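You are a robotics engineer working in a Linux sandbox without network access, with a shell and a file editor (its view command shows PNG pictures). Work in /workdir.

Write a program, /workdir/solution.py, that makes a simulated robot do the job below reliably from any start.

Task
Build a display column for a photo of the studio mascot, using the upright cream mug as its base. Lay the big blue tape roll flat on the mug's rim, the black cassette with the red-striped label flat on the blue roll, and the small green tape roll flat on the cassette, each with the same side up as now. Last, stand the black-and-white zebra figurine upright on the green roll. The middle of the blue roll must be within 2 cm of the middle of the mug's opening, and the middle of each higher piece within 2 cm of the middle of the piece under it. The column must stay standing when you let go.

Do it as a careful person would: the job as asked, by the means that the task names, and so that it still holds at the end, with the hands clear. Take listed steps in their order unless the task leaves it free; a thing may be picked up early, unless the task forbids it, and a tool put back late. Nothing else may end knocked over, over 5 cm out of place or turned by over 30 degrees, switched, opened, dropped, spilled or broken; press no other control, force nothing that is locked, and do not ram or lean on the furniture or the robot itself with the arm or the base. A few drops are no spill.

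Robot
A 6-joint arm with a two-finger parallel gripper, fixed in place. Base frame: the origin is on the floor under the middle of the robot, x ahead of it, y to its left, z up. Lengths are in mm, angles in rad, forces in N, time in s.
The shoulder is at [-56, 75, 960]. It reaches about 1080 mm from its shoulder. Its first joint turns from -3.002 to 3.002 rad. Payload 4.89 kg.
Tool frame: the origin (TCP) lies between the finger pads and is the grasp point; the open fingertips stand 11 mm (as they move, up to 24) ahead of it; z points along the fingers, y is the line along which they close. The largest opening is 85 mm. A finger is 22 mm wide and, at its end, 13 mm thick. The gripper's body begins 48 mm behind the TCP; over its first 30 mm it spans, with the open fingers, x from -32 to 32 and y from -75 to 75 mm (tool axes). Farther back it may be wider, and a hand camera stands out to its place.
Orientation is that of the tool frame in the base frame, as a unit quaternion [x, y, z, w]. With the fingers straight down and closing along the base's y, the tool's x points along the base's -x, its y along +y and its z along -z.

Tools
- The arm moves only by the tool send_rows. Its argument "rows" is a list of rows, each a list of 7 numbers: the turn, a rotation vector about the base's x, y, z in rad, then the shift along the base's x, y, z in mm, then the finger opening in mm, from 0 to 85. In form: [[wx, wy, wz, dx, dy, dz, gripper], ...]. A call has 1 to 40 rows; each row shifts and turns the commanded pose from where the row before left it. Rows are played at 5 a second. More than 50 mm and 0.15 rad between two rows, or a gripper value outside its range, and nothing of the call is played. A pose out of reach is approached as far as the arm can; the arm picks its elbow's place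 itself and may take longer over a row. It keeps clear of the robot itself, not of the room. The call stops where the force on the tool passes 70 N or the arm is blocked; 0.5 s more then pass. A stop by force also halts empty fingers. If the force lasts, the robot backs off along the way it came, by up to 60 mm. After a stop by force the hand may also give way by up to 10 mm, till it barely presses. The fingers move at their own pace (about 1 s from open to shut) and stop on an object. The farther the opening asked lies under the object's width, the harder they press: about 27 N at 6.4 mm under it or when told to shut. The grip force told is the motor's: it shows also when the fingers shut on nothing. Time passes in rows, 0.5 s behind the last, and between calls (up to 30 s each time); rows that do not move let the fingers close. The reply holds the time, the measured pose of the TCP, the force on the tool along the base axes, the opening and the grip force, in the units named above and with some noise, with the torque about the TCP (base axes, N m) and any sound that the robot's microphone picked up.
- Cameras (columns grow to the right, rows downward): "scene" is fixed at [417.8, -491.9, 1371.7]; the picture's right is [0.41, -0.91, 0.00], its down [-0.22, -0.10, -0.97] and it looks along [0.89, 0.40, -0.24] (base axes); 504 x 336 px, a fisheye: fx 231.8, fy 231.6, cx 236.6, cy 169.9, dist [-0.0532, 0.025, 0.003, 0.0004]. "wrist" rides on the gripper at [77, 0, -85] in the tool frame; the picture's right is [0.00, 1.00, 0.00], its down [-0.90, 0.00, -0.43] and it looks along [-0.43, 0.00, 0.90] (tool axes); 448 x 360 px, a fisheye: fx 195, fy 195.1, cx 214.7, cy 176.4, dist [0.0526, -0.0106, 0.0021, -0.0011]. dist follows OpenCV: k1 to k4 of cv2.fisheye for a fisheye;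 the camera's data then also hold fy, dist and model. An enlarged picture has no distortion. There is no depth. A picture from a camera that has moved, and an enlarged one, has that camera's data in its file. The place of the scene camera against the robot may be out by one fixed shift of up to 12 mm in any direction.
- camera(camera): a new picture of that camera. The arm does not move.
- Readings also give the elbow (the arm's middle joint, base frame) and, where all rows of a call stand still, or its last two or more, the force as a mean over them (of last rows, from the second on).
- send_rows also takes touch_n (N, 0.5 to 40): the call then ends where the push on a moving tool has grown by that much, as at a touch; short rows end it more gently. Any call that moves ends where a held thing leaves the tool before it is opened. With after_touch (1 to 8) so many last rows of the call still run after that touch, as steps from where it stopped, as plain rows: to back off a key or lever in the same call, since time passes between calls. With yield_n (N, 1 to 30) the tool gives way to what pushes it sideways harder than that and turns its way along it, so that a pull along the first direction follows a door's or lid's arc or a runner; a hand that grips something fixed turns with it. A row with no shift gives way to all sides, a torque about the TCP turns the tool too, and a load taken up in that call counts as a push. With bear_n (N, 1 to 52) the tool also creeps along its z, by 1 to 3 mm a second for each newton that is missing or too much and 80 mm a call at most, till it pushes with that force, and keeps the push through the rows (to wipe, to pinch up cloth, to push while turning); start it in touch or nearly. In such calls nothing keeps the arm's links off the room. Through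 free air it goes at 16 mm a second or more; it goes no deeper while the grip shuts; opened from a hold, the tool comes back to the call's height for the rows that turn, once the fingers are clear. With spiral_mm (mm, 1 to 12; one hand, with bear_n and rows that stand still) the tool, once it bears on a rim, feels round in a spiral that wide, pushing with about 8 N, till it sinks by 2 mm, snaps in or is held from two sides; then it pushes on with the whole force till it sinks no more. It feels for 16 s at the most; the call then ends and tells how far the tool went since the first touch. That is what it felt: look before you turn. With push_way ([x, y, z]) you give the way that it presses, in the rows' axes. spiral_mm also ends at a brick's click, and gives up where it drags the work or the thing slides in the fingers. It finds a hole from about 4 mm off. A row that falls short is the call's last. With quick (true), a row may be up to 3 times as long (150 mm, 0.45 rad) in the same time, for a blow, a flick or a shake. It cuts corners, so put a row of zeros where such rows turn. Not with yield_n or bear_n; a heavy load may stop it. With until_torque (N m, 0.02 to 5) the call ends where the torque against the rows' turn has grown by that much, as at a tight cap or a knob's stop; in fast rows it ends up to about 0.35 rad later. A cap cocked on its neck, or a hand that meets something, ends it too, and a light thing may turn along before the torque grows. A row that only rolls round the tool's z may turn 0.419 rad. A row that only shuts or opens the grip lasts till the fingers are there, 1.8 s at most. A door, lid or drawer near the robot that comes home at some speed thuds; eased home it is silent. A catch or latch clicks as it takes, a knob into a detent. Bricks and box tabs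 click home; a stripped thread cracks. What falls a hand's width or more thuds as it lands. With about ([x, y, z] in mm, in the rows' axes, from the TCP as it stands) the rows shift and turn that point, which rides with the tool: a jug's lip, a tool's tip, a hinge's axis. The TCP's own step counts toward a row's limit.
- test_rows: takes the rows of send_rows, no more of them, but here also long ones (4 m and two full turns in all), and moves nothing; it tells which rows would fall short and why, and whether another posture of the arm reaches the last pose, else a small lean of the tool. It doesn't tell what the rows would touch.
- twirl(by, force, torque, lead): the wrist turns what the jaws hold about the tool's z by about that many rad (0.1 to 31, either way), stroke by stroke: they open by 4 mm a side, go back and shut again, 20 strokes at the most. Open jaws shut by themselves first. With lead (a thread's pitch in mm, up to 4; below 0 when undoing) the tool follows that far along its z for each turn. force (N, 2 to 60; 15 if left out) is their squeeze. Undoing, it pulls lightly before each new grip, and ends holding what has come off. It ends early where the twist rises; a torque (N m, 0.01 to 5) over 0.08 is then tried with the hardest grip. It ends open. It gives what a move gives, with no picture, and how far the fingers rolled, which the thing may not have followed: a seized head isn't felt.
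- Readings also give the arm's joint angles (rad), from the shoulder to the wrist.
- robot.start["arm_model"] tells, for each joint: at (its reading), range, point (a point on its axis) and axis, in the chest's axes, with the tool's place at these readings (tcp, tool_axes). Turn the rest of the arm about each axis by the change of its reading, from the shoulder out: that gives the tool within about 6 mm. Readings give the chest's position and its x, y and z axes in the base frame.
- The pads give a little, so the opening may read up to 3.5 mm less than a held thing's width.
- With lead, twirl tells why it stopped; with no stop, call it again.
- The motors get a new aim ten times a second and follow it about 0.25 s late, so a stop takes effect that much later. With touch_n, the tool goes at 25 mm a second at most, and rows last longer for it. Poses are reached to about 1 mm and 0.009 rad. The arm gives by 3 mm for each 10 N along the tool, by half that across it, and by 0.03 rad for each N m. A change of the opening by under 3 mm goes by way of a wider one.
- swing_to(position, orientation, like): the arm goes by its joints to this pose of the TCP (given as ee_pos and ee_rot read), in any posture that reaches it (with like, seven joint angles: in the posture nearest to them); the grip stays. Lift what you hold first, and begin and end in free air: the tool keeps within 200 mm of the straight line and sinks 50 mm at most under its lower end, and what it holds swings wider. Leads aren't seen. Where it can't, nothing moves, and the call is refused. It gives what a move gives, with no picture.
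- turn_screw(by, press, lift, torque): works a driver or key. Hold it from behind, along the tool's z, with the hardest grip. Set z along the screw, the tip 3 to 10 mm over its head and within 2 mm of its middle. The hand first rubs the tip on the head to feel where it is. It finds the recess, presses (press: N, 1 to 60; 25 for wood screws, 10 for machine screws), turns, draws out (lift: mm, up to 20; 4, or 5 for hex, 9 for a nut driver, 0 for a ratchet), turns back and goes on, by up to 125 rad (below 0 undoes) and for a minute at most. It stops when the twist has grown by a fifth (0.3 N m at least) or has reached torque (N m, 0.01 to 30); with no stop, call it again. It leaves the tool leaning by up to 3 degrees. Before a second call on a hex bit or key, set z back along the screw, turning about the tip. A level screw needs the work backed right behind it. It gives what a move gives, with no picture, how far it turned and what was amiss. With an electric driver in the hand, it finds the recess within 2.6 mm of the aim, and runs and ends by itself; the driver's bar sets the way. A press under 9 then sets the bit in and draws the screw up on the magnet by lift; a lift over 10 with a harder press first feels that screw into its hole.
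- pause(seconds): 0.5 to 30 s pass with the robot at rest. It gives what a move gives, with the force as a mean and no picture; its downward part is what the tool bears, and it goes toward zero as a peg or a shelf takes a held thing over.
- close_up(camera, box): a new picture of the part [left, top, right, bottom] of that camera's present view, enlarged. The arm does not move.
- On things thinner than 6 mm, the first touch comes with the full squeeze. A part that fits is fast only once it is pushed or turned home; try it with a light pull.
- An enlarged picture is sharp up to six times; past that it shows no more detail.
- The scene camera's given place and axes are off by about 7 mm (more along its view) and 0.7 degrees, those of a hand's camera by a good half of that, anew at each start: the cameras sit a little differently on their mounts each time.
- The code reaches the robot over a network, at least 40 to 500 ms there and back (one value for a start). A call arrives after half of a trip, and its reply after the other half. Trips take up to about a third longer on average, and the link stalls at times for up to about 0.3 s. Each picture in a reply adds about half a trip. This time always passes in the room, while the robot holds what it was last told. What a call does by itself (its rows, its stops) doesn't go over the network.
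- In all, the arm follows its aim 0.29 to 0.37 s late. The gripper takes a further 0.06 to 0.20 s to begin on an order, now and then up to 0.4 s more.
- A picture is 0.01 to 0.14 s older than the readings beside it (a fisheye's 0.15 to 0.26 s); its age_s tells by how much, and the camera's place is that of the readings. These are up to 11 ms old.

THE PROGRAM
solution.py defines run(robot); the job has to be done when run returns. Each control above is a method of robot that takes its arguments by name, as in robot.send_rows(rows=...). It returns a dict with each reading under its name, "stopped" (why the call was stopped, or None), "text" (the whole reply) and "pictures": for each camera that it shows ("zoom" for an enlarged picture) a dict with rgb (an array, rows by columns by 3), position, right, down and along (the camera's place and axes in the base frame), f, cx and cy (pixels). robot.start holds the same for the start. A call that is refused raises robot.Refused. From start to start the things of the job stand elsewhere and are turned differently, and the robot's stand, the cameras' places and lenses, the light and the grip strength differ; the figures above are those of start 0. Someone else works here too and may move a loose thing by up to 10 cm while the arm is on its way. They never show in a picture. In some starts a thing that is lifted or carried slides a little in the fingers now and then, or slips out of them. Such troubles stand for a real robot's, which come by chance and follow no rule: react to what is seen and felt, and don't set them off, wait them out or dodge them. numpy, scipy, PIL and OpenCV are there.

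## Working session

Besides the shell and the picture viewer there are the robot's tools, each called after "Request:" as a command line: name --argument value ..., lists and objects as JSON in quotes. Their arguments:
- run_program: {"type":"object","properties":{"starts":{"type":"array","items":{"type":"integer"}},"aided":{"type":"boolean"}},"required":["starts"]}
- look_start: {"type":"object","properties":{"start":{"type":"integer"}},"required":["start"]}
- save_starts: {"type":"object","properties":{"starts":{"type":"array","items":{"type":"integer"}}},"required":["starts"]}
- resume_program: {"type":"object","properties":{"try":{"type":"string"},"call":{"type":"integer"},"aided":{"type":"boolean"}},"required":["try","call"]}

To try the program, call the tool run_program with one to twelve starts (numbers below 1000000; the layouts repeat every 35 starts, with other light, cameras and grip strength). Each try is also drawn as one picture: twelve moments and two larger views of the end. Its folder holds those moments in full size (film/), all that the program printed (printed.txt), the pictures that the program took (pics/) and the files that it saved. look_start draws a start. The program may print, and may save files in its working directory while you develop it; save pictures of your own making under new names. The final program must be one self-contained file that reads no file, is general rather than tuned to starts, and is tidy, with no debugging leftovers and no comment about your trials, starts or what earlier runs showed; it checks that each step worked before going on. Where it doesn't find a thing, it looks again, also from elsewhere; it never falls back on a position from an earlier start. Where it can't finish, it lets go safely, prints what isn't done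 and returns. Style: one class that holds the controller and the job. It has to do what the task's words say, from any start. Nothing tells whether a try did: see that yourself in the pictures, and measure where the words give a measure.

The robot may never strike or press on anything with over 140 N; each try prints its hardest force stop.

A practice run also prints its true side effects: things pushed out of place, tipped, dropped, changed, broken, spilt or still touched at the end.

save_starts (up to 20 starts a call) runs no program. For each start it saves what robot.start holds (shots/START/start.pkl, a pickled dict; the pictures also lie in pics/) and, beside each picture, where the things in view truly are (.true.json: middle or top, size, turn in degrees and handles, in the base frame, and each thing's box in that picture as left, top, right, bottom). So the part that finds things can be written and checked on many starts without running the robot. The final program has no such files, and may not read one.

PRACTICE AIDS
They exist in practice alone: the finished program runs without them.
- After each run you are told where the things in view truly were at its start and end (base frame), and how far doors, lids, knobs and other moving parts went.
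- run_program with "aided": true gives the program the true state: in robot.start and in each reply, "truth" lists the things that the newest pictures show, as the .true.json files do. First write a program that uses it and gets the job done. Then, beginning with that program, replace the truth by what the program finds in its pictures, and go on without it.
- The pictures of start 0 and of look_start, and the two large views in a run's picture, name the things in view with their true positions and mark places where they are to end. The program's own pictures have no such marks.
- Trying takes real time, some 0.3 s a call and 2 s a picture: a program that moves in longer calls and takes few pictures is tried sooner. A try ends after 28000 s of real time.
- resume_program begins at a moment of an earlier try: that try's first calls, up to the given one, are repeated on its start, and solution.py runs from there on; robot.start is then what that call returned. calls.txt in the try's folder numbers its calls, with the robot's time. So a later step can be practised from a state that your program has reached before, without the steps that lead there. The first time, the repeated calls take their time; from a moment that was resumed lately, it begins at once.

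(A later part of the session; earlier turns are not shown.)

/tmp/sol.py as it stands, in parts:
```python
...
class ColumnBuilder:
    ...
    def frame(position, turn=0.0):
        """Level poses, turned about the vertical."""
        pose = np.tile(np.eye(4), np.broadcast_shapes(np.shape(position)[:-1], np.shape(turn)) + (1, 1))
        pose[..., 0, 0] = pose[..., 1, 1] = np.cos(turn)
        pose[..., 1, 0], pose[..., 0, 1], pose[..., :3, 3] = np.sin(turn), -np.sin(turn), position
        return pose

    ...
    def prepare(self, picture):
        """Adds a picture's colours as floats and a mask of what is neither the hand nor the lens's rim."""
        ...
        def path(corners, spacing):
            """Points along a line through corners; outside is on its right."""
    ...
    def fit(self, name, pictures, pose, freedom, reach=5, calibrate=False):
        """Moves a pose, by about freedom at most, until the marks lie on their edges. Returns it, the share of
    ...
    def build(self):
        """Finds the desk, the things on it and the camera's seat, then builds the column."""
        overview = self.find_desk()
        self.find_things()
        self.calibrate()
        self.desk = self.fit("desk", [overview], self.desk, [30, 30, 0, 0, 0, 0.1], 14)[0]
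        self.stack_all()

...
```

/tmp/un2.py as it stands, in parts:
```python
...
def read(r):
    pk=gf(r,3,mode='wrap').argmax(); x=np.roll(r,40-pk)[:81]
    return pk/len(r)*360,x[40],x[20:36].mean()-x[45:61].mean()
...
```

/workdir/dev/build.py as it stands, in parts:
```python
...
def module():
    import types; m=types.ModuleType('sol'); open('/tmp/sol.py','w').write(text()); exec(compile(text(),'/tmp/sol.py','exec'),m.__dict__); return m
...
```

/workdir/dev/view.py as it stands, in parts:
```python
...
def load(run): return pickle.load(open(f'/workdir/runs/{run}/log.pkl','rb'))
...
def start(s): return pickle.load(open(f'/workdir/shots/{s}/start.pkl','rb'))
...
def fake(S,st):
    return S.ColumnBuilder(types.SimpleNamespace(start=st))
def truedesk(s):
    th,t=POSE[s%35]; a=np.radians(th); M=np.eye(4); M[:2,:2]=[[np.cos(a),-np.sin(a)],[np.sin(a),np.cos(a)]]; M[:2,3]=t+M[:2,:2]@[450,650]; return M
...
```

Request:
run_program --starts '[433,434,435,436,437,438,439,440,441,442,443]' --aided false

```text
start 433: the program ran to its end; ended at 432 s after 195 calls; force stops 0; side effects: none; picture: runs/066_start433/film.png
truly, at the start (base frame, mm): masking tape middle [604.0, -216.0, 812.0], turned -1.0 degrees; mug middle [483.0, -504.0, 847.0], turned -86.0 degrees; cassette middle [457.0, -222.0, 804.0], turned -90.0 degrees; insulating tape middle [752.0, -133.0, 809.0], turned -177.0 degrees; zebra figurine middle [733.0, -1065.0, 1056.0], turned -112.0 degrees; recorder power button middle [606.0, -36.0, 875.0], slid to -0.0 (shut 0.0, open 2.0); recorder new button middle [610.0, -54.0, 875.0], slid to -0.0 (shut 0.0, open 2.0); recorder check button middle [614.0, -72.0, 875.0], slid to -0.0 (shut 0.0, open 2.0); recorder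 play button middle [618.0, -90.0, 875.0], slid to -0.0 (shut 0.0, open 2.0); portable recorder middle [638.0, -67.0, 848.0], turned -78.0 degrees; recorder record button middle [621.0, -108.0, 875.0], slid to -0.0 (shut 0.0, open 2.0); concrete block middle [843.0, -131.0, 1018.0], turned -62.0 degrees; pocket tuner middle [761.0, -174.0, 1013.0], turned -59.0 degrees; active speaker middle [888.0, -130.0, 1184.0], turned -68.0 degrees; floor lamp switch middle [635.0, 580.0, 991.0], turned to 24.0 degrees (shut 0.0, open 24.0)
truly, at the end (base frame, mm): masking tape middle [481.0, -486.0, 907.0], turned -49.0 degrees; mug middle [483.0, -504.0, 847.0], turned -86.0 degrees; cassette middle [480.0, -487.0, 924.0], turned -140.0 degrees; insulating tape middle [480.0, -487.0, 938.0], turned 140.0 degrees; zebra figurine middle [733.0, -1065.0, 1056.0], turned -112.0 degrees; jack adapter middle [705.0, -87.0, 1000.0], turned -65.0 degrees; jack adapter middle [714.0, -100.0, 1000.0], turned -60.0 degrees; passive speaker middle [854.0, -121.0, 1411.0], turned -64.0 degrees
truly, parts that move: recorder power button slides from 0 (shut) to 2 (open) mm: -0 at the start, -0 to -0 on the way, -0 at the end; recorder new button slides from 0 (shut) to 2 (open) mm: -0 at the start, -0 to -0 on the way, -0 at the end; recorder check button slides from 0 (shut) to 2 (open) mm: -0 at the start, -0 to -0 on the way, -0 at the end; recorder play button slides from 0 (shut) to 2 (open) mm: -0 at the start, -0 to -0 on the way, -0 at the end; recorder record button slides from 0 (shut) to 2 (open) mm: -0 at the start, -0 to -0 on the way, -0 at the end; floor lamp switch turns from 0 (shut) to 24 (open) degrees: 24 at the start, 24 to 24 on the way, 24 at the end; piano c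 2 key turns from 0 (shut) to 3 (open) degrees: -0 at the start, -0 to -0 on the way, -0 at the end; piano d 2 key turns from 0 (shut) to 3 (open) degrees: -0 at the start, -0 to -0 on the way, -0 at the end
Trying again: the cassette slipped out of the fingers.
Trying again: the green roll slipped out of the fingers.
Stopped: the zebra is out of the arm's reach, 1265 mm from the shoulder.
Not done: zebra not on the column.

start 434: the program ran to its end; ended at 319 s after 163 calls; force stops 0; side effects: none; picture: runs/066_start434/film.png
truly, at the start (base frame, mm): masking tape middle [730.0, 16.0, 812.0], turned 145.0 degrees; mug middle [628.0, -115.0, 847.0], turned 122.0 degrees; cassette middle [824.0, 121.0, 804.0], turned -135.0 degrees; insulating tape middle [907.0, -4.0, 809.0], turned 102.0 degrees
truly, at the end (base frame, mm): masking tape middle [639.0, -130.0, 907.0], turned 140.0 degrees; mug middle [628.0, -115.0, 847.0], turned 122.0 degrees; cassette middle [639.0, -131.0, 924.0], turned -120.0 degrees; insulating tape middle [638.0, -130.0, 938.0], turned 94.0 degrees; zebra figurine middle [637.0, -124.0, 991.0], turned -100.0 degrees
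truly, parts that move: interface level dial turns from 0 (shut) to 270 (open) degrees: 130 at the start, 130 to 130 on the way, 130 at the end; piano c 2 key turns from 0 (shut) to 3 (open) degrees: -0 at the start, -0 to -0 on the way, -0 at the end; piano d 2 key turns from 0 (shut) to 3 (open) degrees: -0 at the start, -0 to -0 on the way, -0 at the end; piano e 2 key turns from 0 (shut) to 3 (open) degrees: -0 at the start, -0 to -0 on the way, -0 at the end; piano f 2 key turns from 0 (shut) to 3 (open) degrees: -0 at the start, -0 to -0 on the way, -0 at the end; interface link button slides from 0 (shut) to 2 (open) mm: -0 at the start, -0 to -0 on the way, -0 at the end; interface cut button slides from 0 (shut) to 2 (open) mm: -0 at the start, -0 to -0 on the way, -0 at the end; interface 48v button slides from 0 (shut) to 2 (open) mm: -0 at the start, -0 to -0 on the way, -0 at the end
The column stands.

start 435: the program ran to its end; ended at 450 s after 200 calls; force stops 0; side effects: none; picture: runs/066_start435/film.png
truly, at the start (base frame, mm): masking tape middle [469.0, 152.0, 812.0], turned 19.0 degrees; mug middle [511.0, -20.0, 847.0], turned 62.0 degrees; cassette middle [585.0, 264.0, 804.0], turned -90.0 degrees; insulating tape middle [707.0, 228.0, 809.0], turned -111.0 degrees; zebra figurine middle [733.0, -565.0, 1056.0], turned -112.0 degrees; jack adapter middle [692.0, 433.0, 1000.0], turned -58.0 degrees; jack adapter middle [705.0, 413.0, 1000.0], turned -65.0 degrees; jack adapter middle [714.0, 400.0, 1000.0], turned -60.0 degrees
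truly, at the end (base frame, mm): masking tape middle [502.0, -36.0, 907.0], turned -21.0 degrees; mug middle [511.0, -20.0, 847.0], turned 62.0 degrees; cassette middle [502.0, -36.0, 924.0], turned -150.0 degrees; insulating tape middle [503.0, -37.0, 938.0], turned -173.0 degrees; zebra figurine middle [505.0, -27.0, 991.0], turned -81.0 degrees; wooden shim middle [745.0, -65.0, 973.0], turned -104.0 degrees
truly, parts that move: interface level dial turns from 0 (shut) to 270 (open) degrees: 130 at the start, 130 to 130 on the way, 130 at the end; piano c 2 key turns from 0 (shut) to 3 (open) degrees: -0 at the start, -0 to -0 on the way, -0 at the end; piano d 2 key turns from 0 (shut) to 3 (open) degrees: -0 at the start, -0 to -0 on the way, -0 at the end; piano e 2 key turns from 0 (shut) to 3 (open) degrees: -0 at the start, -0 to -0 on the way, -0 at the end; interface link button slides from 0 (shut) to 2 (open) mm: -0 at the start, -0 to -0 on the way, -0 at the end; interface cut button slides from 0 (shut) to 2 (open) mm: -0 at the start, -0 to -0 on the way, -0 at the end; interface 48v button slides from 0 (shut) to 2 (open) mm: -0 at the start, -0 to -0 on the way, -0 at the end; interface mute button slides from 0 (shut) to 2 (open) mm: -0 at the start, -0 to -0 on the way, -0 at the end
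Trying again: the cassette was not between the fingers.
The column stands.

start 436: the program ran to its end; ended at 481 s after 231 calls; force stops 0; side effects: none; picture: runs/066_start436/film.png
truly, at the start (base frame, mm): masking tape middle [670.0, -54.0, 812.0], turned 120.0 degrees; mug middle [580.0, -208.0, 847.0], turned 130.0 degrees; cassette middle [754.0, 48.0, 804.0], turned -135.0 degrees; insulating tape middle [829.0, -150.0, 809.0], turned -5.0 degrees; zebra figurine middle [367.0, -742.0, 1056.0], turned -157.0 degrees
truly, at the end (base frame, mm): masking tape middle [591.0, -222.0, 907.0], turned 101.0 degrees; mug middle [580.0, -208.0, 847.0], turned 130.0 degrees; cassette middle [592.0, -223.0, 924.0], turned -70.0 degrees; insulating tape middle [591.0, -224.0, 938.0], turned -38.0 degrees; zebra figurine middle [594.0, -217.0, 991.0], turned -110.0 degrees
truly, parts that move: recorder record button slides from 0 (shut) to 2 (open) mm: -0 at the start, -0 to -0 on the way, -0 at the end; recorder play button slides from 0 (shut) to 2 (open) mm: -0 at the start, -0 to -0 on the way, -0 at the end; recorder check button slides from 0 (shut) to 2 (open) mm: -0 at the start, -0 to -0 on the way, -0 at the end; recorder new button slides from 0 (shut) to 2 (open) mm: -0 at the start, -0 to -0 on the way, -0 at the end; interface link button slides from 0 (shut) to 2 (open) mm: -0 at the start, -0 to -0 on the way, -0 at the end; interface cut button slides from 0 (shut) to 2 (open) mm: -0 at the start, -0 to -0 on the way, -0 at the end; interface 48v button slides from 0 (shut) to 2 (open) mm: -0 at the start, -0 to -0 on the way, -0 at the end; interface mute button slides from 0 (shut) to 2 (open) mm: -0 at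 the start, -0 to -0 on the way, -0 at the end
Trying again: the cassette slipped out of the fingers.
Trying again: the cassette slipped out of the fingers.
The column stands.

start 437: the program ran to its end; ended at 480 s after 187 calls; force stops 0; side effects: none; picture: runs/066_start437/film.png
truly, at the start (base frame, mm): masking tape middle [288.0, -709.0, 812.0], turned 96.0 degrees; mug middle [68.0, -649.0, 847.0], turned 70.0 degrees; cassette middle [338.0, -581.0, 804.0], turned 180.0 degrees; insulating tape middle [253.0, -904.0, 809.0], turned -17.0 degrees; zebra figurine middle [-516.0, -883.0, 1056.0], turned 158.0 degrees
truly, at the end (base frame, mm): masking tape middle [63.0, -666.0, 907.0], turned 63.0 degrees; mug middle [68.0, -649.0, 847.0], turned 70.0 degrees; cassette middle [64.0, -666.0, 924.0], turned 170.0 degrees; insulating tape middle [63.0, -666.0, 938.0], turned -48.0 degrees; zebra figurine middle [71.0, -669.0, 991.0], turned 144.0 degrees
truly, parts that move: recorder record button slides from 0 (shut) to 2 (open) mm: -0 at the start, -0 to -0 on the way, -0 at the end; recorder play button slides from 0 (shut) to 2 (open) mm: -0 at the start, -0 to -0 on the way, -0 at the end; recorder check button slides from 0 (shut) to 2 (open) mm: -0 at the start, -0 to -0 on the way, -0 at the end; recorder new button slides from 0 (shut) to 2 (open) mm: -0 at the start, -0 to -0 on the way, -0 at the end; recorder power button slides from 0 (shut) to 2 (open) mm: -0 at the start, -0 to -0 on the way, -0 at the end; interface link button slides from 0 (shut) to 2 (open) mm: -0 at the start, -0 to -0 on the way, -0 at the end; interface cut button slides from 0 (shut) to 2 (open) mm: -0 at the start, -0 to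 -0 on the way, -0 at the end; interface 48v button slides from 0 (shut) to 2 (open) mm: -0 at the start, -0 to -0 on the way, -0 at the end
The column stands.

start 438: the program ran to its end; ended at 391 s after 173 calls; force stops 0; side effects: none; picture: runs/066_start438/film.png
truly, at the start (base frame, mm): masking tape middle [778.0, -56.0, 812.0], turned -135.0 degrees; mug middle [669.0, -159.0, 847.0], turned 111.0 degrees; cassette middle [902.0, -1.0, 804.0], turned -135.0 degrees; insulating tape middle [889.0, -225.0, 809.0], turned -148.0 degrees; zebra figurine middle [437.0, -741.0, 1056.0], turned -157.0 degrees
truly, at the end (base frame, mm): masking tape middle [743.0, -156.0, 907.0], turned 170.0 degrees; mug middle [736.0, -138.0, 847.0], turned 110.0 degrees; cassette middle [743.0, -156.0, 924.0], turned -110.0 degrees; insulating tape middle [743.0, -157.0, 938.0], turned -160.0 degrees; zebra figurine middle [746.0, -149.0, 991.0], turned -101.0 degrees
truly, parts that move: interface level dial turns from 0 (shut) to 270 (open) degrees: 130 at the start, 130 to 130 on the way, 130 at the end; piano c 2 key turns from 0 (shut) to 3 (open) degrees: -0 at the start, -0 to -0 on the way, -0 at the end; piano d 2 key turns from 0 (shut) to 3 (open) degrees: -0 at the start, -0 to -0 on the way, -0 at the end; piano e 2 key turns from 0 (shut) to 3 (open) degrees: -0 at the start, -0 to -0 on the way, -0 at the end; interface link button slides from 0 (shut) to 2 (open) mm: -0 at the start, -0 to -0 on the way, -0 at the end; interface cut button slides from 0 (shut) to 2 (open) mm: -0 at the start, -0 to -0 on the way, -0 at the end; interface 48v button slides from 0 (shut) to 2 (open) mm: -0 at the start, -0 to -0 on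 the way, -0 at the end; recorder record button slides from 0 (shut) to 2 (open) mm: -0 at the start, -0 to -0 on the way, -0 at the end
The column stands.

start 439: the program ran to its end; ended at 362 s after 174 calls; force stops 0; side effects: none; picture: runs/066_start439/film.png
truly, at the start (base frame, mm): masking tape middle [689.0, -6.0, 812.0], turned -16.0 degrees; mug middle [624.0, -183.0, 847.0], turned 121.0 degrees; cassette middle [613.0, 144.0, 804.0], turned -90.0 degrees; insulating tape middle [931.0, 1.0, 809.0], turned 174.0 degrees; zebra figurine middle [884.0, -715.0, 1056.0], turned -112.0 degrees; recorder power button middle [756.0, 314.0, 875.0], slid to -0.0 (shut 0.0, open 2.0); recorder new button middle [760.0, 296.0, 875.0], slid to -0.0 (shut 0.0, open 2.0); recorder check button middle [764.0, 278.0, 875.0], slid to -0.0 (shut 0.0, open 2.0); recorder play button middle [768.0, 260.0, 875.0], slid to -0.0 (shut 0.0, open 2.0); recorder record button middle [772.0, 242.0, 875.0], slid to -0.0 (shut 0.0, open 2.0); portable recorder middle [788.0, 283.0, 848.0], turned -78.0 degrees; pocket tuner middle [911.0, 176.0, 1013.0], turned -59.0 degrees
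truly, at the end (base frame, mm): masking tape middle [633.0, -198.0, 907.0], turned -53.0 degrees; mug middle [624.0, -183.0, 847.0], turned 121.0 degrees; cassette middle [632.0, -198.0, 924.0], turned -150.0 degrees; insulating tape middle [633.0, -198.0, 938.0], turned 124.0 degrees; zebra figurine middle [632.0, -189.0, 991.0], turned -72.0 degrees
truly, parts that move: recorder power button slides from 0 (shut) to 2 (open) mm: -0 at the start, -0 to -0 on the way, -0 at the end; recorder new button slides from 0 (shut) to 2 (open) mm: -0 at the start, -0 to -0 on the way, -0 at the end; recorder check button slides from 0 (shut) to 2 (open) mm: -0 at the start, -0 to -0 on the way, -0 at the end; recorder play button slides from 0 (shut) to 2 (open) mm: -0 at the start, -0 to -0 on the way, -0 at the end; recorder record button slides from 0 (shut) to 2 (open) mm: -0 at the start, -0 to -0 on the way, -0 at the end; interface link button slides from 0 (shut) to 2 (open) mm: -0 at the start, -0 to -0 on the way, -0 at the end; interface mute button slides from 0 (shut) to 2 (open) mm: -0 at the start, -0 to -0 on the way, -0 at the end; interface phase button slides from 0 (shut) to 2 (open) mm: -0 at the start, -0 to -0 on the way, -0 at the end
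The column stands.

start 440: the program ran to its end; ended at 462 s after 202 calls; force stops 0; side effects: none; picture: runs/066_start440/film.png
truly, at the start (base frame, mm): masking tape middle [723.0, 1.0, 812.0], turned -155.0 degrees; mug middle [628.0, -136.0, 847.0], turned 45.0 degrees; cassette middle [897.0, 1.0, 804.0], turned -135.0 degrees; insulating tape middle [870.0, 138.0, 809.0], turned 89.0 degrees; zebra figurine middle [402.0, -706.0, 1056.0], turned -157.0 degrees
truly, at the end (base frame, mm): masking tape middle [681.0, -130.0, 907.0], turned -175.0 degrees; mug middle [693.0, -117.0, 847.0], turned 44.0 degrees; cassette middle [681.0, -132.0, 924.0], turned -160.0 degrees; insulating tape middle [682.0, -130.0, 938.0], turned 63.0 degrees; zebra figurine middle [677.0, -124.0, 991.0], turned -102.0 degrees
truly, parts that move: interface level dial turns from 0 (shut) to 270 (open) degrees: 130 at the start, 130 to 130 on the way, 130 at the end; piano c 2 key turns from 0 (shut) to 3 (open) degrees: -0 at the start, -0 to -0 on the way, -0 at the end; piano d 2 key turns from 0 (shut) to 3 (open) degrees: -0 at the start, -0 to -0 on the way, -0 at the end; interface link button slides from 0 (shut) to 2 (open) mm: -0 at the start, -0 to -0 on the way, -0 at the end; interface cut button slides from 0 (shut) to 2 (open) mm: -0 at the start, -0 to -0 on the way, -0 at the end; interface 48v button slides from 0 (shut) to 2 (open) mm: -0 at the start, -0 to -0 on the way, -0 at the end; interface mute button slides from 0 (shut) to 2 (open) mm: -0 at the start, -0 to -0 on the way, -0 at the end; interface phase button slides from 0 (shut) to 2 (open) mm: -0 at the start, -0 to -0 on the way, -0 at the end
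Trying again: the green roll slipped out of the fingers.
The column stands.

start 441: the program ran to its end; ended at 387 s after 178 calls; force stops 0; side effects: none; picture: runs/066_start441/film.png
truly, at the start (base frame, mm): masking tape middle [495.0, -155.0, 812.0], turned 80.0 degrees; mug middle [511.0, -299.0, 847.0], turned 179.0 degrees; cassette middle [588.0, -7.0, 804.0], turned -90.0 degrees; insulating tape middle [793.0, -122.0, 809.0], turned -42.0 degrees; recorder power button middle [606.0, 164.0, 875.0], slid to -0.0 (shut 0.0, open 2.0); jack adapter middle [692.0, 133.0, 1000.0], turned -58.0 degrees; recorder new button middle [610.0, 146.0, 875.0], slid to -0.0 (shut 0.0, open 2.0); recorder check button middle [614.0, 128.0, 875.0], slid to -0.0 (shut 0.0, open 2.0); jack adapter middle [705.0, 113.0, 1000.0], turned -65.0 degrees; recorder play button middle [618.0, 110.0, 875.0], slid to -0.0 (shut 0.0, open 2.0); recorder record button middle [622.0, 92.0, 875.0], slid to -0.0 (shut 0.0, open 2.0); jack adapter middle [714.0, 100.0, 1000.0], turned -60.0 degrees; portable recorder middle [638.0, 133.0, 848.0], turned -78.0 degrees; pocket tuner middle [761.0, 26.0, 1013.0], turned -59.0 degrees; concrete block middle [843.0, 69.0, 1018.0], turned -62.0 degrees
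truly, at the end (base frame, mm): masking tape middle [530.0, -299.0, 907.0], turned 0.0 degrees; mug middle [511.0, -299.0, 847.0], turned 179.0 degrees; cassette middle [529.0, -299.0, 924.0], turned -150.0 degrees; insulating tape middle [528.0, -300.0, 938.0], turned -86.0 degrees; zebra figurine middle [538.0, -296.0, 991.0], turned -154.0 degrees; jack adapter middle [692.0, 133.0, 1000.0], turned -58.0 degrees; jack adapter middle [705.0, 113.0, 1000.0], turned -65.0 degrees; jack adapter middle [714.0, 100.0, 1000.0], turned -60.0 degrees; passive speaker middle [854.0, 79.0, 1411.0], turned -64.0 degrees; pocket tuner middle [761.0, 26.0, 1013.0], turned -59.0 degrees
truly, parts that move: recorder power button slides from 0 (shut) to 2 (open) mm: -0 at the start, -0 to -0 on the way, -0 at the end; recorder new button slides from 0 (shut) to 2 (open) mm: -0 at the start, -0 to -0 on the way, -0 at the end; recorder check button slides from 0 (shut) to 2 (open) mm: -0 at the start, -0 to -0 on the way, -0 at the end; recorder play button slides from 0 (shut) to 2 (open) mm: -0 at the start, -0 to -0 on the way, -0 at the end; recorder record button slides from 0 (shut) to 2 (open) mm: -0 at the start, -0 to -0 on the way, -0 at the end; interface 48v button slides from 0 (shut) to 2 (open) mm: -0 at the start, -0 to -0 on the way, -0 at the end; interface mute button slides from 0 (shut) to 2 (open) mm: -0 at the start, -0 to -0 on the way, -0 at the end; interface link button slides from 0 (shut) to 2 (open) mm: -0 at the start, -0 to -0 on the way, -0 at the end
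The column stands.

start 442: the program ran to its end; ended at 343 s after 149 calls; force stops 0; side effects: none; picture: runs/066_start442/film.png
truly, at the start (base frame, mm): masking tape middle [287.0, -496.0, 812.0], turned 44.0 degrees; mug middle [101.0, -752.0, 847.0], turned -175.0 degrees; cassette middle [287.0, -703.0, 804.0], turned -135.0 degrees; insulating tape middle [423.0, -806.0, 809.0], turned -16.0 degrees; zebra figurine middle [-164.0, -1343.0, 1056.0], turned -157.0 degrees; jack adapter middle [513.0, -607.0, 1000.0], turned -103.0 degrees; jack adapter middle [508.0, -631.0, 1000.0], turned -110.0 degrees; recorder record button middle [434.0, -587.0, 875.0], slid to -0.0 (shut 0.0, open 2.0); recorder play button middle [444.0, -571.0, 875.0], slid to -0.0 (shut 0.0, open 2.0); jack adapter middle [505.0, -646.0, 1000.0], turned -105.0 degrees; recorder check button middle [454.0, -556.0, 875.0], slid to -0.0 (shut 0.0, open 2.0); recorder new button middle [464.0, -540.0, 875.0], slid to -0.0 (shut 0.0, open 2.0); recorder power button middle [474.0, -525.0, 875.0], slid to -0.0 (shut 0.0, open 2.0); pocket tuner middle [486.0, -732.0, 1013.0], turned -104.0 degrees; portable recorder middle [475.0, -569.0, 848.0], turned -123.0 degrees; wooden wedge middle [439.0, -836.0, 1006.0], turned -175.0 degrees
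truly, at the end (base frame, mm): masking tape middle [118.0, -750.0, 907.0], turned 33.0 degrees; mug middle [101.0, -752.0, 847.0], turned -175.0 degrees; cassette middle [117.0, -750.0, 924.0], turned 170.0 degrees; insulating tape middle [117.0, -750.0, 938.0], turned -43.0 degrees; zebra figurine middle [-164.0, -1343.0, 1056.0], turned -157.0 degrees
truly, parts that move: recorder record button slides from 0 (shut) to 2 (open) mm: -0 at the start, -0 to -0 on the way, -0 at the end; recorder play button slides from 0 (shut) to 2 (open) mm: -0 at the start, -0 to -0 on the way, -0 at the end; recorder check button slides from 0 (shut) to 2 (open) mm: -0 at the start, -0 to -0 on the way, -0 at the end; recorder new button slides from 0 (shut) to 2 (open) mm: -0 at the start, -0 to -0 on the way, -0 at the end; recorder power button slides from 0 (shut) to 2 (open) mm: -0 at the start, -0 to -0 on the way, -0 at the end; piano c 2 key turns from 0 (shut) to 3 (open) degrees: -0 at the start, -0 to -0 on the way, -0 at the end; interface level dial turns from 0 (shut) to 270 (open) degrees: 130 at the start, 130 to 130 on the way, 130 at the end; tab key slides from 0 (shut) to 2 (open) mm: -0 at the start, -0 to -0 on the way, -0 at the end
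Stopped: the zebra is out of the arm's reach, 1366 mm from the shoulder.
Not done: zebra not on the column.

start 443: the program ran to its end; ended at 373 s after 169 calls; force stops 0; side effects: none; picture: runs/066_start443/film.png
truly, at the start (base frame, mm): masking tape middle [544.0, 201.0, 812.0], turned 111.0 degrees; mug middle [689.0, 277.0, 847.0], turned 97.0 degrees; cassette middle [520.0, 458.0, 804.0], turned -90.0 degrees; insulating tape middle [811.0, 435.0, 809.0], turned 22.0 degrees; zebra figurine middle [783.0, -415.0, 1056.0], turned -112.0 degrees; wooden shim middle [795.0, 85.0, 973.0], turned -104.0 degrees; leather pick pouch middle [855.0, 98.0, 982.0], turned -172.0 degrees; interface link button middle [675.0, 171.0, 836.0], slid to -0.0 (shut 0.0, open 2.0); interface mute button middle [675.0, 135.0, 836.0], slid to -0.0 (shut 0.0, open 2.0); interface cut button middle [706.0, 171.0, 842.0], slid to -0.0 (shut 0.0, open 2.0); interface level dial middle [688.0, 69.0, 846.0], turned to 130.0 degrees (shut 0.0, open 270.0); audio interface middle [731.0, 112.0, 830.0], turned -91.0 degrees; controller trim a knob middle [694.0, -37.0, 869.0], turned to 135.0 degrees (shut 0.0, open 270.0); tick key middle [612.0, 11.0, 814.0], slid to -0.0 (shut 0.0, open 2.0); esc key middle [630.0, 8.0, 815.0], slid to -0.0 (shut 0.0, open 2.0); controller trim b knob middle [693.0, -61.0, 869.0], turned to 150.0 degrees (shut 0.0, open 270.0)
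truly, at the end (base frame, mm): masking tape middle [690.0, 259.0, 907.0], turned 115.0 degrees; mug middle [689.0, 277.0, 847.0], turned 97.0 degrees; cassette middle [690.0, 259.0, 924.0], turned 180.0 degrees; insulating tape middle [690.0, 259.0, 938.0], turned -27.0 degrees; zebra figurine middle [688.0, 267.0, 991.0], turned -80.0 degrees
truly, parts that move: interface link button slides from 0 (shut) to 2 (open) mm: -0 at the start, -0 to -0 on the way, -0 at the end; interface mute button slides from 0 (shut) to 2 (open) mm: -0 at the start, -0 to -0 on the way, -0 at the end; interface cut button slides from 0 (shut) to 2 (open) mm: -0 at the start, -0 to -0 on the way, -0 at the end; interface level dial turns from 0 (shut) to 270 (open) degrees: 130 at the start, 130 to 130 on the way, 130 at the end; controller trim a knob turns from 0 (shut) to 270 (open) degrees: 135 at the start, 135 to 135 on the way, 135 at the end; tick key slides from 0 (shut) to 2 (open) mm: -0 at the start, -0 to -0 on the way, -0 at the end; esc key slides from 0 (shut) to 2 (open) mm: -0 at the start, -0 to -0 on the way, -0 at the end; controller trim b knob turns from 0 (shut) to 270 (open) degrees: 150 at the start, 150 to 150 on the way, 150 at the end
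The column stands.
```

View /workdir/runs/066_start440/film.png

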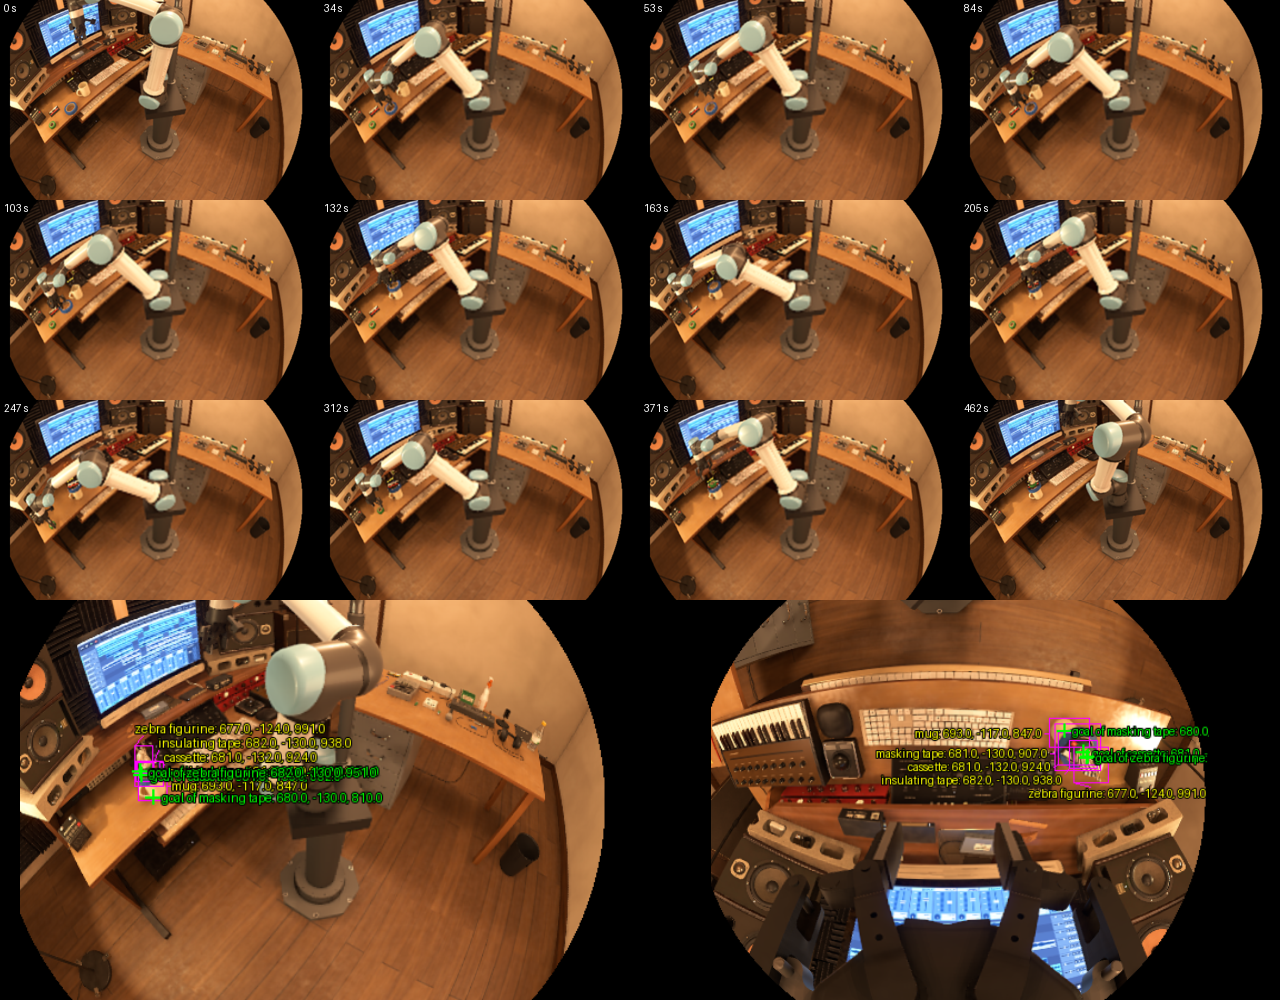

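```bash
cd /workdir/dev && cat > /tmp/mugs.py <<'E'
import sys,glob,json,os; sys.path.insert(0,'/workdir/dev')
from view import *; import build
from PIL import Image
S=build.module()
for s,a,e in((438,(669,-159,111),(736,-138,110)),(440,(628,-136,45),(693,-117,44))):
    d=f'/workdir/runs/066_start{s}'; calls=[l.split() for l in open(d+'/calls.txt')]; cs=[c for c in calls if c[3] in('close_up','camera')]
    fs=sorted([f for f in glob.glob(d+'/pics/*.png') if not os.path.basename(f).startswith('000')],key=lambda f:int(os.path.basename(f).split('_')[0]))
    b=fake(S,start(s%35)); b.desk=truedesk(s); P=[b.frame([x-19*np.cos(np.radians(t)),y-19*np.sin(np.radians(t)),800]) for x,y,t in(a,e)]; out=[]
    for c,f in list(zip(cs,fs))[:26]:
        p={k:np.array(v) if isinstance(v,list) else v for k,v in json.load(open(f[:-3]+'json')).items()}; p['rgb']=np.array(Image.open(f).convert('RGB')); p=b.prepare(p)
        r=[b.fit('mug',[p],q,S.ON_TABLE,8) for q in P]; k=int(np.argmax([x[1]*x[2] for x in r]))
        if r[k][1]>.6 and r[k][2]>15: out.append(f"call {c[0]} t{c[1]} {'old' if k==0 else 'NEW'} eye-mug {np.linalg.norm(p['position']-P[0][:3,3]):.0f}")
    print(s,*out,sep='\n  ')
E
python3 /tmp/mugs.py
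```

```text
438
  call 2 t2.9 old eye-mug 664
  call 4 t9.4 old eye-mug 357
  call 5 t11.2 old eye-mug 357
  call 7 t15.9 old eye-mug 357
  call 17 t44.2 old eye-mug 289
  call 21 t53.2 NEW eye-mug 264
  call 22 t54.1 NEW eye-mug 264
  call 24 t57.2 NEW eye-mug 274
  call 27 t61.5 NEW eye-mug 284
  call 40 t95.4 NEW eye-mug 275
  call 42 t98.4 NEW eye-mug 299
  call 48 t108.9 NEW eye-mug 311
  call 49 t109.8 NEW eye-mug 311
440
  call 2 t3.1 old eye-mug 636
  call 4 t9.6 old eye-mug 364
  call 5 t11.9 old eye-mug 364
  call 7 t17.2 old eye-mug 364
  call 21 t58.3 NEW eye-mug 263
  call 22 t59.3 NEW eye-mug 263
  call 50 t117.3 NEW eye-mug 307
  call 51 t118.5 NEW eye-mug 307
```

```bash
cd /workdir; cmp solution.py /tmp/final_057.py && echo same; md5sum solution.py; wc -l solution.py; python3 -c "import ast;t=ast.parse(open('solution.py').read());print([ (type(n).__name__, getattr(n,'name',None)) for n in t.body if isinstance(n,(ast.ClassDef,ast.FunctionDef))])"; grep -nE "open\(|truth|pickle|imwrite|np\.save|np\.load" solution.py; ls runs | tail -80
```

```text
same
2d1c482f27d36737bd629edb334e8a68  solution.py
1623 solution.py
[('ClassDef', 'ColumnBuilder'), ('FunctionDef', 'run')]
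051_start374
052_start368
053_start368
054_start368
055_start367
056_start367
057_start368
057_start375
057_start376
057_start377
057_start378
057_start379
057_start380
057_start381
057_start382
057_start383
057_start384
057_start385
058_start386
058_start387
058_start388
058_start389
058_start390
058_start391
058_start392
058_start393
058_start394
058_start395
058_start396
058_start397
059_start398
059_start399
059_start400
059_start401
059_start402
059_start403
059_start404
059_start405
059_start406
059_start407
059_start408
059_start409
060_start410
060_start411
060_start412
060_start413
060_start414
060_start415
060_start416
060_start417
060_start418
060_start419
060_start420
061_start416
062_start416
063_start416
064_start416
065_start421
065_start422
065_start423
065_start424
065_start425
065_start426
065_start427
065_start428
065_start429
065_start430
065_start431
065_start432
066_start433
066_start434
066_start435
066_start436
066_start437
066_start438
066_start439
066_start440
066_start441
066_start442
066_start443
```

```bash
cd /workdir/runs; for d in $(ls | tail -75); do if [ -f $d/printed.txt ]; then echo "$d :: $(tail -n 1 $d/printed.txt | cut -c1-170)"; fi; done
```

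```text
056_start367 :: w1 (30, 0, 100) none
057_start368 :: The column stands.
057_start375 :: The column stands.
057_start376 :: The column stands.
057_start377 :: The column stands.
057_start378 :: The column stands.
057_start379 :: Not done: zebra not on the column.
057_start380 :: The column stands.
057_start381 :: The column stands.
057_start382 :: The column stands.
057_start383 :: The column stands.
057_start384 :: The column stands.
057_start385 :: The column stands.
058_start386 :: Not done: zebra not on the column.
058_start387 :: Not done: zebra not on the column.
058_start388 :: The column stands.
058_start389 :: The column stands.
058_start390 :: The column stands.
058_start391 :: Not done: zebra not on the column.
058_start392 :: The column stands.
058_start393 :: Not done: zebra not on the column.
058_start394 :: The column stands.
058_start395 :: The column stands.
058_start396 :: The column stands.
058_start397 :: The column stands.
059_start398 :: Not done: zebra not on the column.
059_start399 :: The column stands.
059_start400 :: The column stands.
059_start401 :: The column stands.
059_start402 :: The column stands.
059_start403 :: The column stands.
059_start404 :: The column stands.
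059_start405 :: The column stands.
059_start406 :: The column stands.
059_start407 :: Not done: zebra not on the column.
059_start408 :: The column stands.
059_start409 :: The column stands.
060_start410 :: The column stands.
060_start411 :: The column stands.
060_start412 :: The column stands.
060_start413 :: The column stands.
060_start414 :: Not done: zebra not on the column.
060_start415 :: The column stands.
060_start416 :: Not done: zebra not on the column.
060_start417 :: The column stands.
060_start418 :: The column stands.
060_start419 :: The column stands.
060_start420 :: The column stands.
061_start416 :: The column stands.
062_start416 :: KeyError: 'clock'
063_start416 :: [{'centre': [372.0, -752.0, 1092.0], 'tilt': 27, 'yaw': -149.0}] 343.9 43.6 37.1
064_start416 :: ch
065_start421 :: Not done: zebra not on the column.
065_start422 :: Not done: zebra not on the column.
065_start423 :: The column stands.
065_start424 :: The column stands.
065_start425 :: The column stands.
065_start426 :: Not done: zebra not on the column.
065_start427 :: The column stands.
065_start428 :: Not done: zebra not on the column.
065_start429 :: The column stands.
065_start430 :: The column stands.
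065_start431 :: The column stands.
065_start432 :: The column stands.
066_start433 :: Not done: zebra not on the column.
066_start434 :: The column stands.
066_start435 :: The column stands.
066_start436 :: The column stands.
066_start437 :: The column stands.
066_start438 :: The column stands.
066_start439 :: The column stands.
066_start440 :: The column stands.
066_start441 :: The column stands.
066_start442 :: Not done: zebra not on the column.
066_start443 :: The column stands.
```

View /workdir/runs/066_start436/film.png

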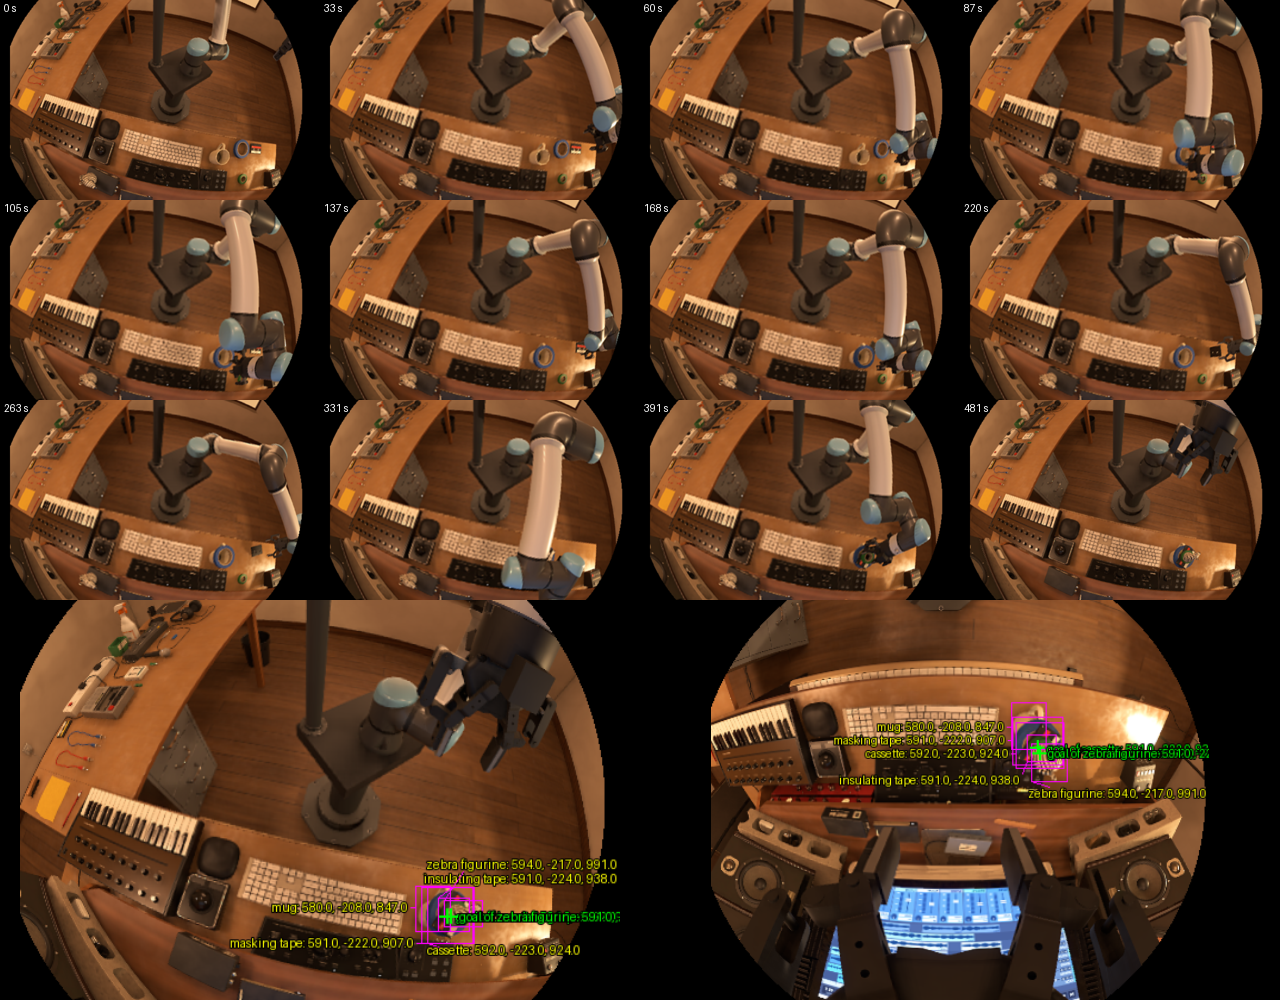

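```bash
cd /workdir/runs; for d in 066_start43[4-9] 066_start44*; do echo "== $d"; cat $d/printed.txt | cut -c1-200; done; echo; echo "== the unfinished ones"; for d in 057_* 058_* 059_* 060_* 065_* 066_*; do if grep -q "Not done" $d/printed.txt; then echo "$d :: $(tail -n 2 $d/printed.txt | head -n 1 | cut -c1-160)"; fi; done; echo; echo "stands: $(grep -l 'The column stands' 057_*/printed.txt 058_*/printed.txt 059_*/printed.txt 060_*/printed.txt 065_*/printed.txt 066_*/printed.txt | wc -l) of $(ls -d 057_* 058_* 059_* 060_* 065_* 066_* | wc -l)"
```

```text
== 066_start434
The column stands.
== 066_start435
Trying again: the cassette was not between the fingers.
The column stands.
== 066_start436
Trying again: the cassette slipped out of the fingers.
Trying again: the cassette slipped out of the fingers.
The column stands.
== 066_start437
The column stands.
== 066_start438
The column stands.
== 066_start439
The column stands.
== 066_start440
Trying again: the green roll slipped out of the fingers.
The column stands.
== 066_start441
The column stands.
== 066_start442
Stopped: the zebra is out of the arm's reach, 1366 mm from the shoulder.
Not done: zebra not on the column.
== 066_start443
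The column stands.

== the unfinished ones
057_start379 :: Stopped: the zebra is out of the arm's reach, 1305 mm from the shoulder.
058_start386 :: Stopped: the zebra is out of the arm's reach, 1265 mm from the shoulder.
058_start387 :: Stopped: the zebra is out of the arm's reach, 1174 mm from the shoulder.
058_start391 :: Stopped: the zebra is out of the arm's reach, 1286 mm from the shoulder.
058_start393 :: Stopped: the zebra is out of the arm's reach, 1140 mm from the shoulder.
059_start398 :: Stopped: the zebra is out of the arm's reach, 1266 mm from the shoulder.
059_start407 :: Stopped: the zebra is out of the arm's reach, 1366 mm from the shoulder.
060_start414 :: Stopped: the zebra is out of the arm's reach, 1306 mm from the shoulder.
060_start416 :: Stopped: the zebra was not found.
065_start421 :: Stopped: the zebra is out of the arm's reach, 1264 mm from the shoulder.
065_start422 :: Stopped: the zebra is out of the arm's reach, 1173 mm from the shoulder.
065_start426 :: Stopped: the zebra is out of the arm's reach, 1285 mm from the shoulder.
065_start428 :: Stopped: the zebra is out of the arm's reach, 1141 mm from the shoulder.
066_start433 :: Stopped: the zebra is out of the arm's reach, 1265 mm from the shoulder.
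066_start442 :: Stopped: the zebra is out of the arm's reach, 1366 mm from the shoulder.

stands: 55 of 70
```

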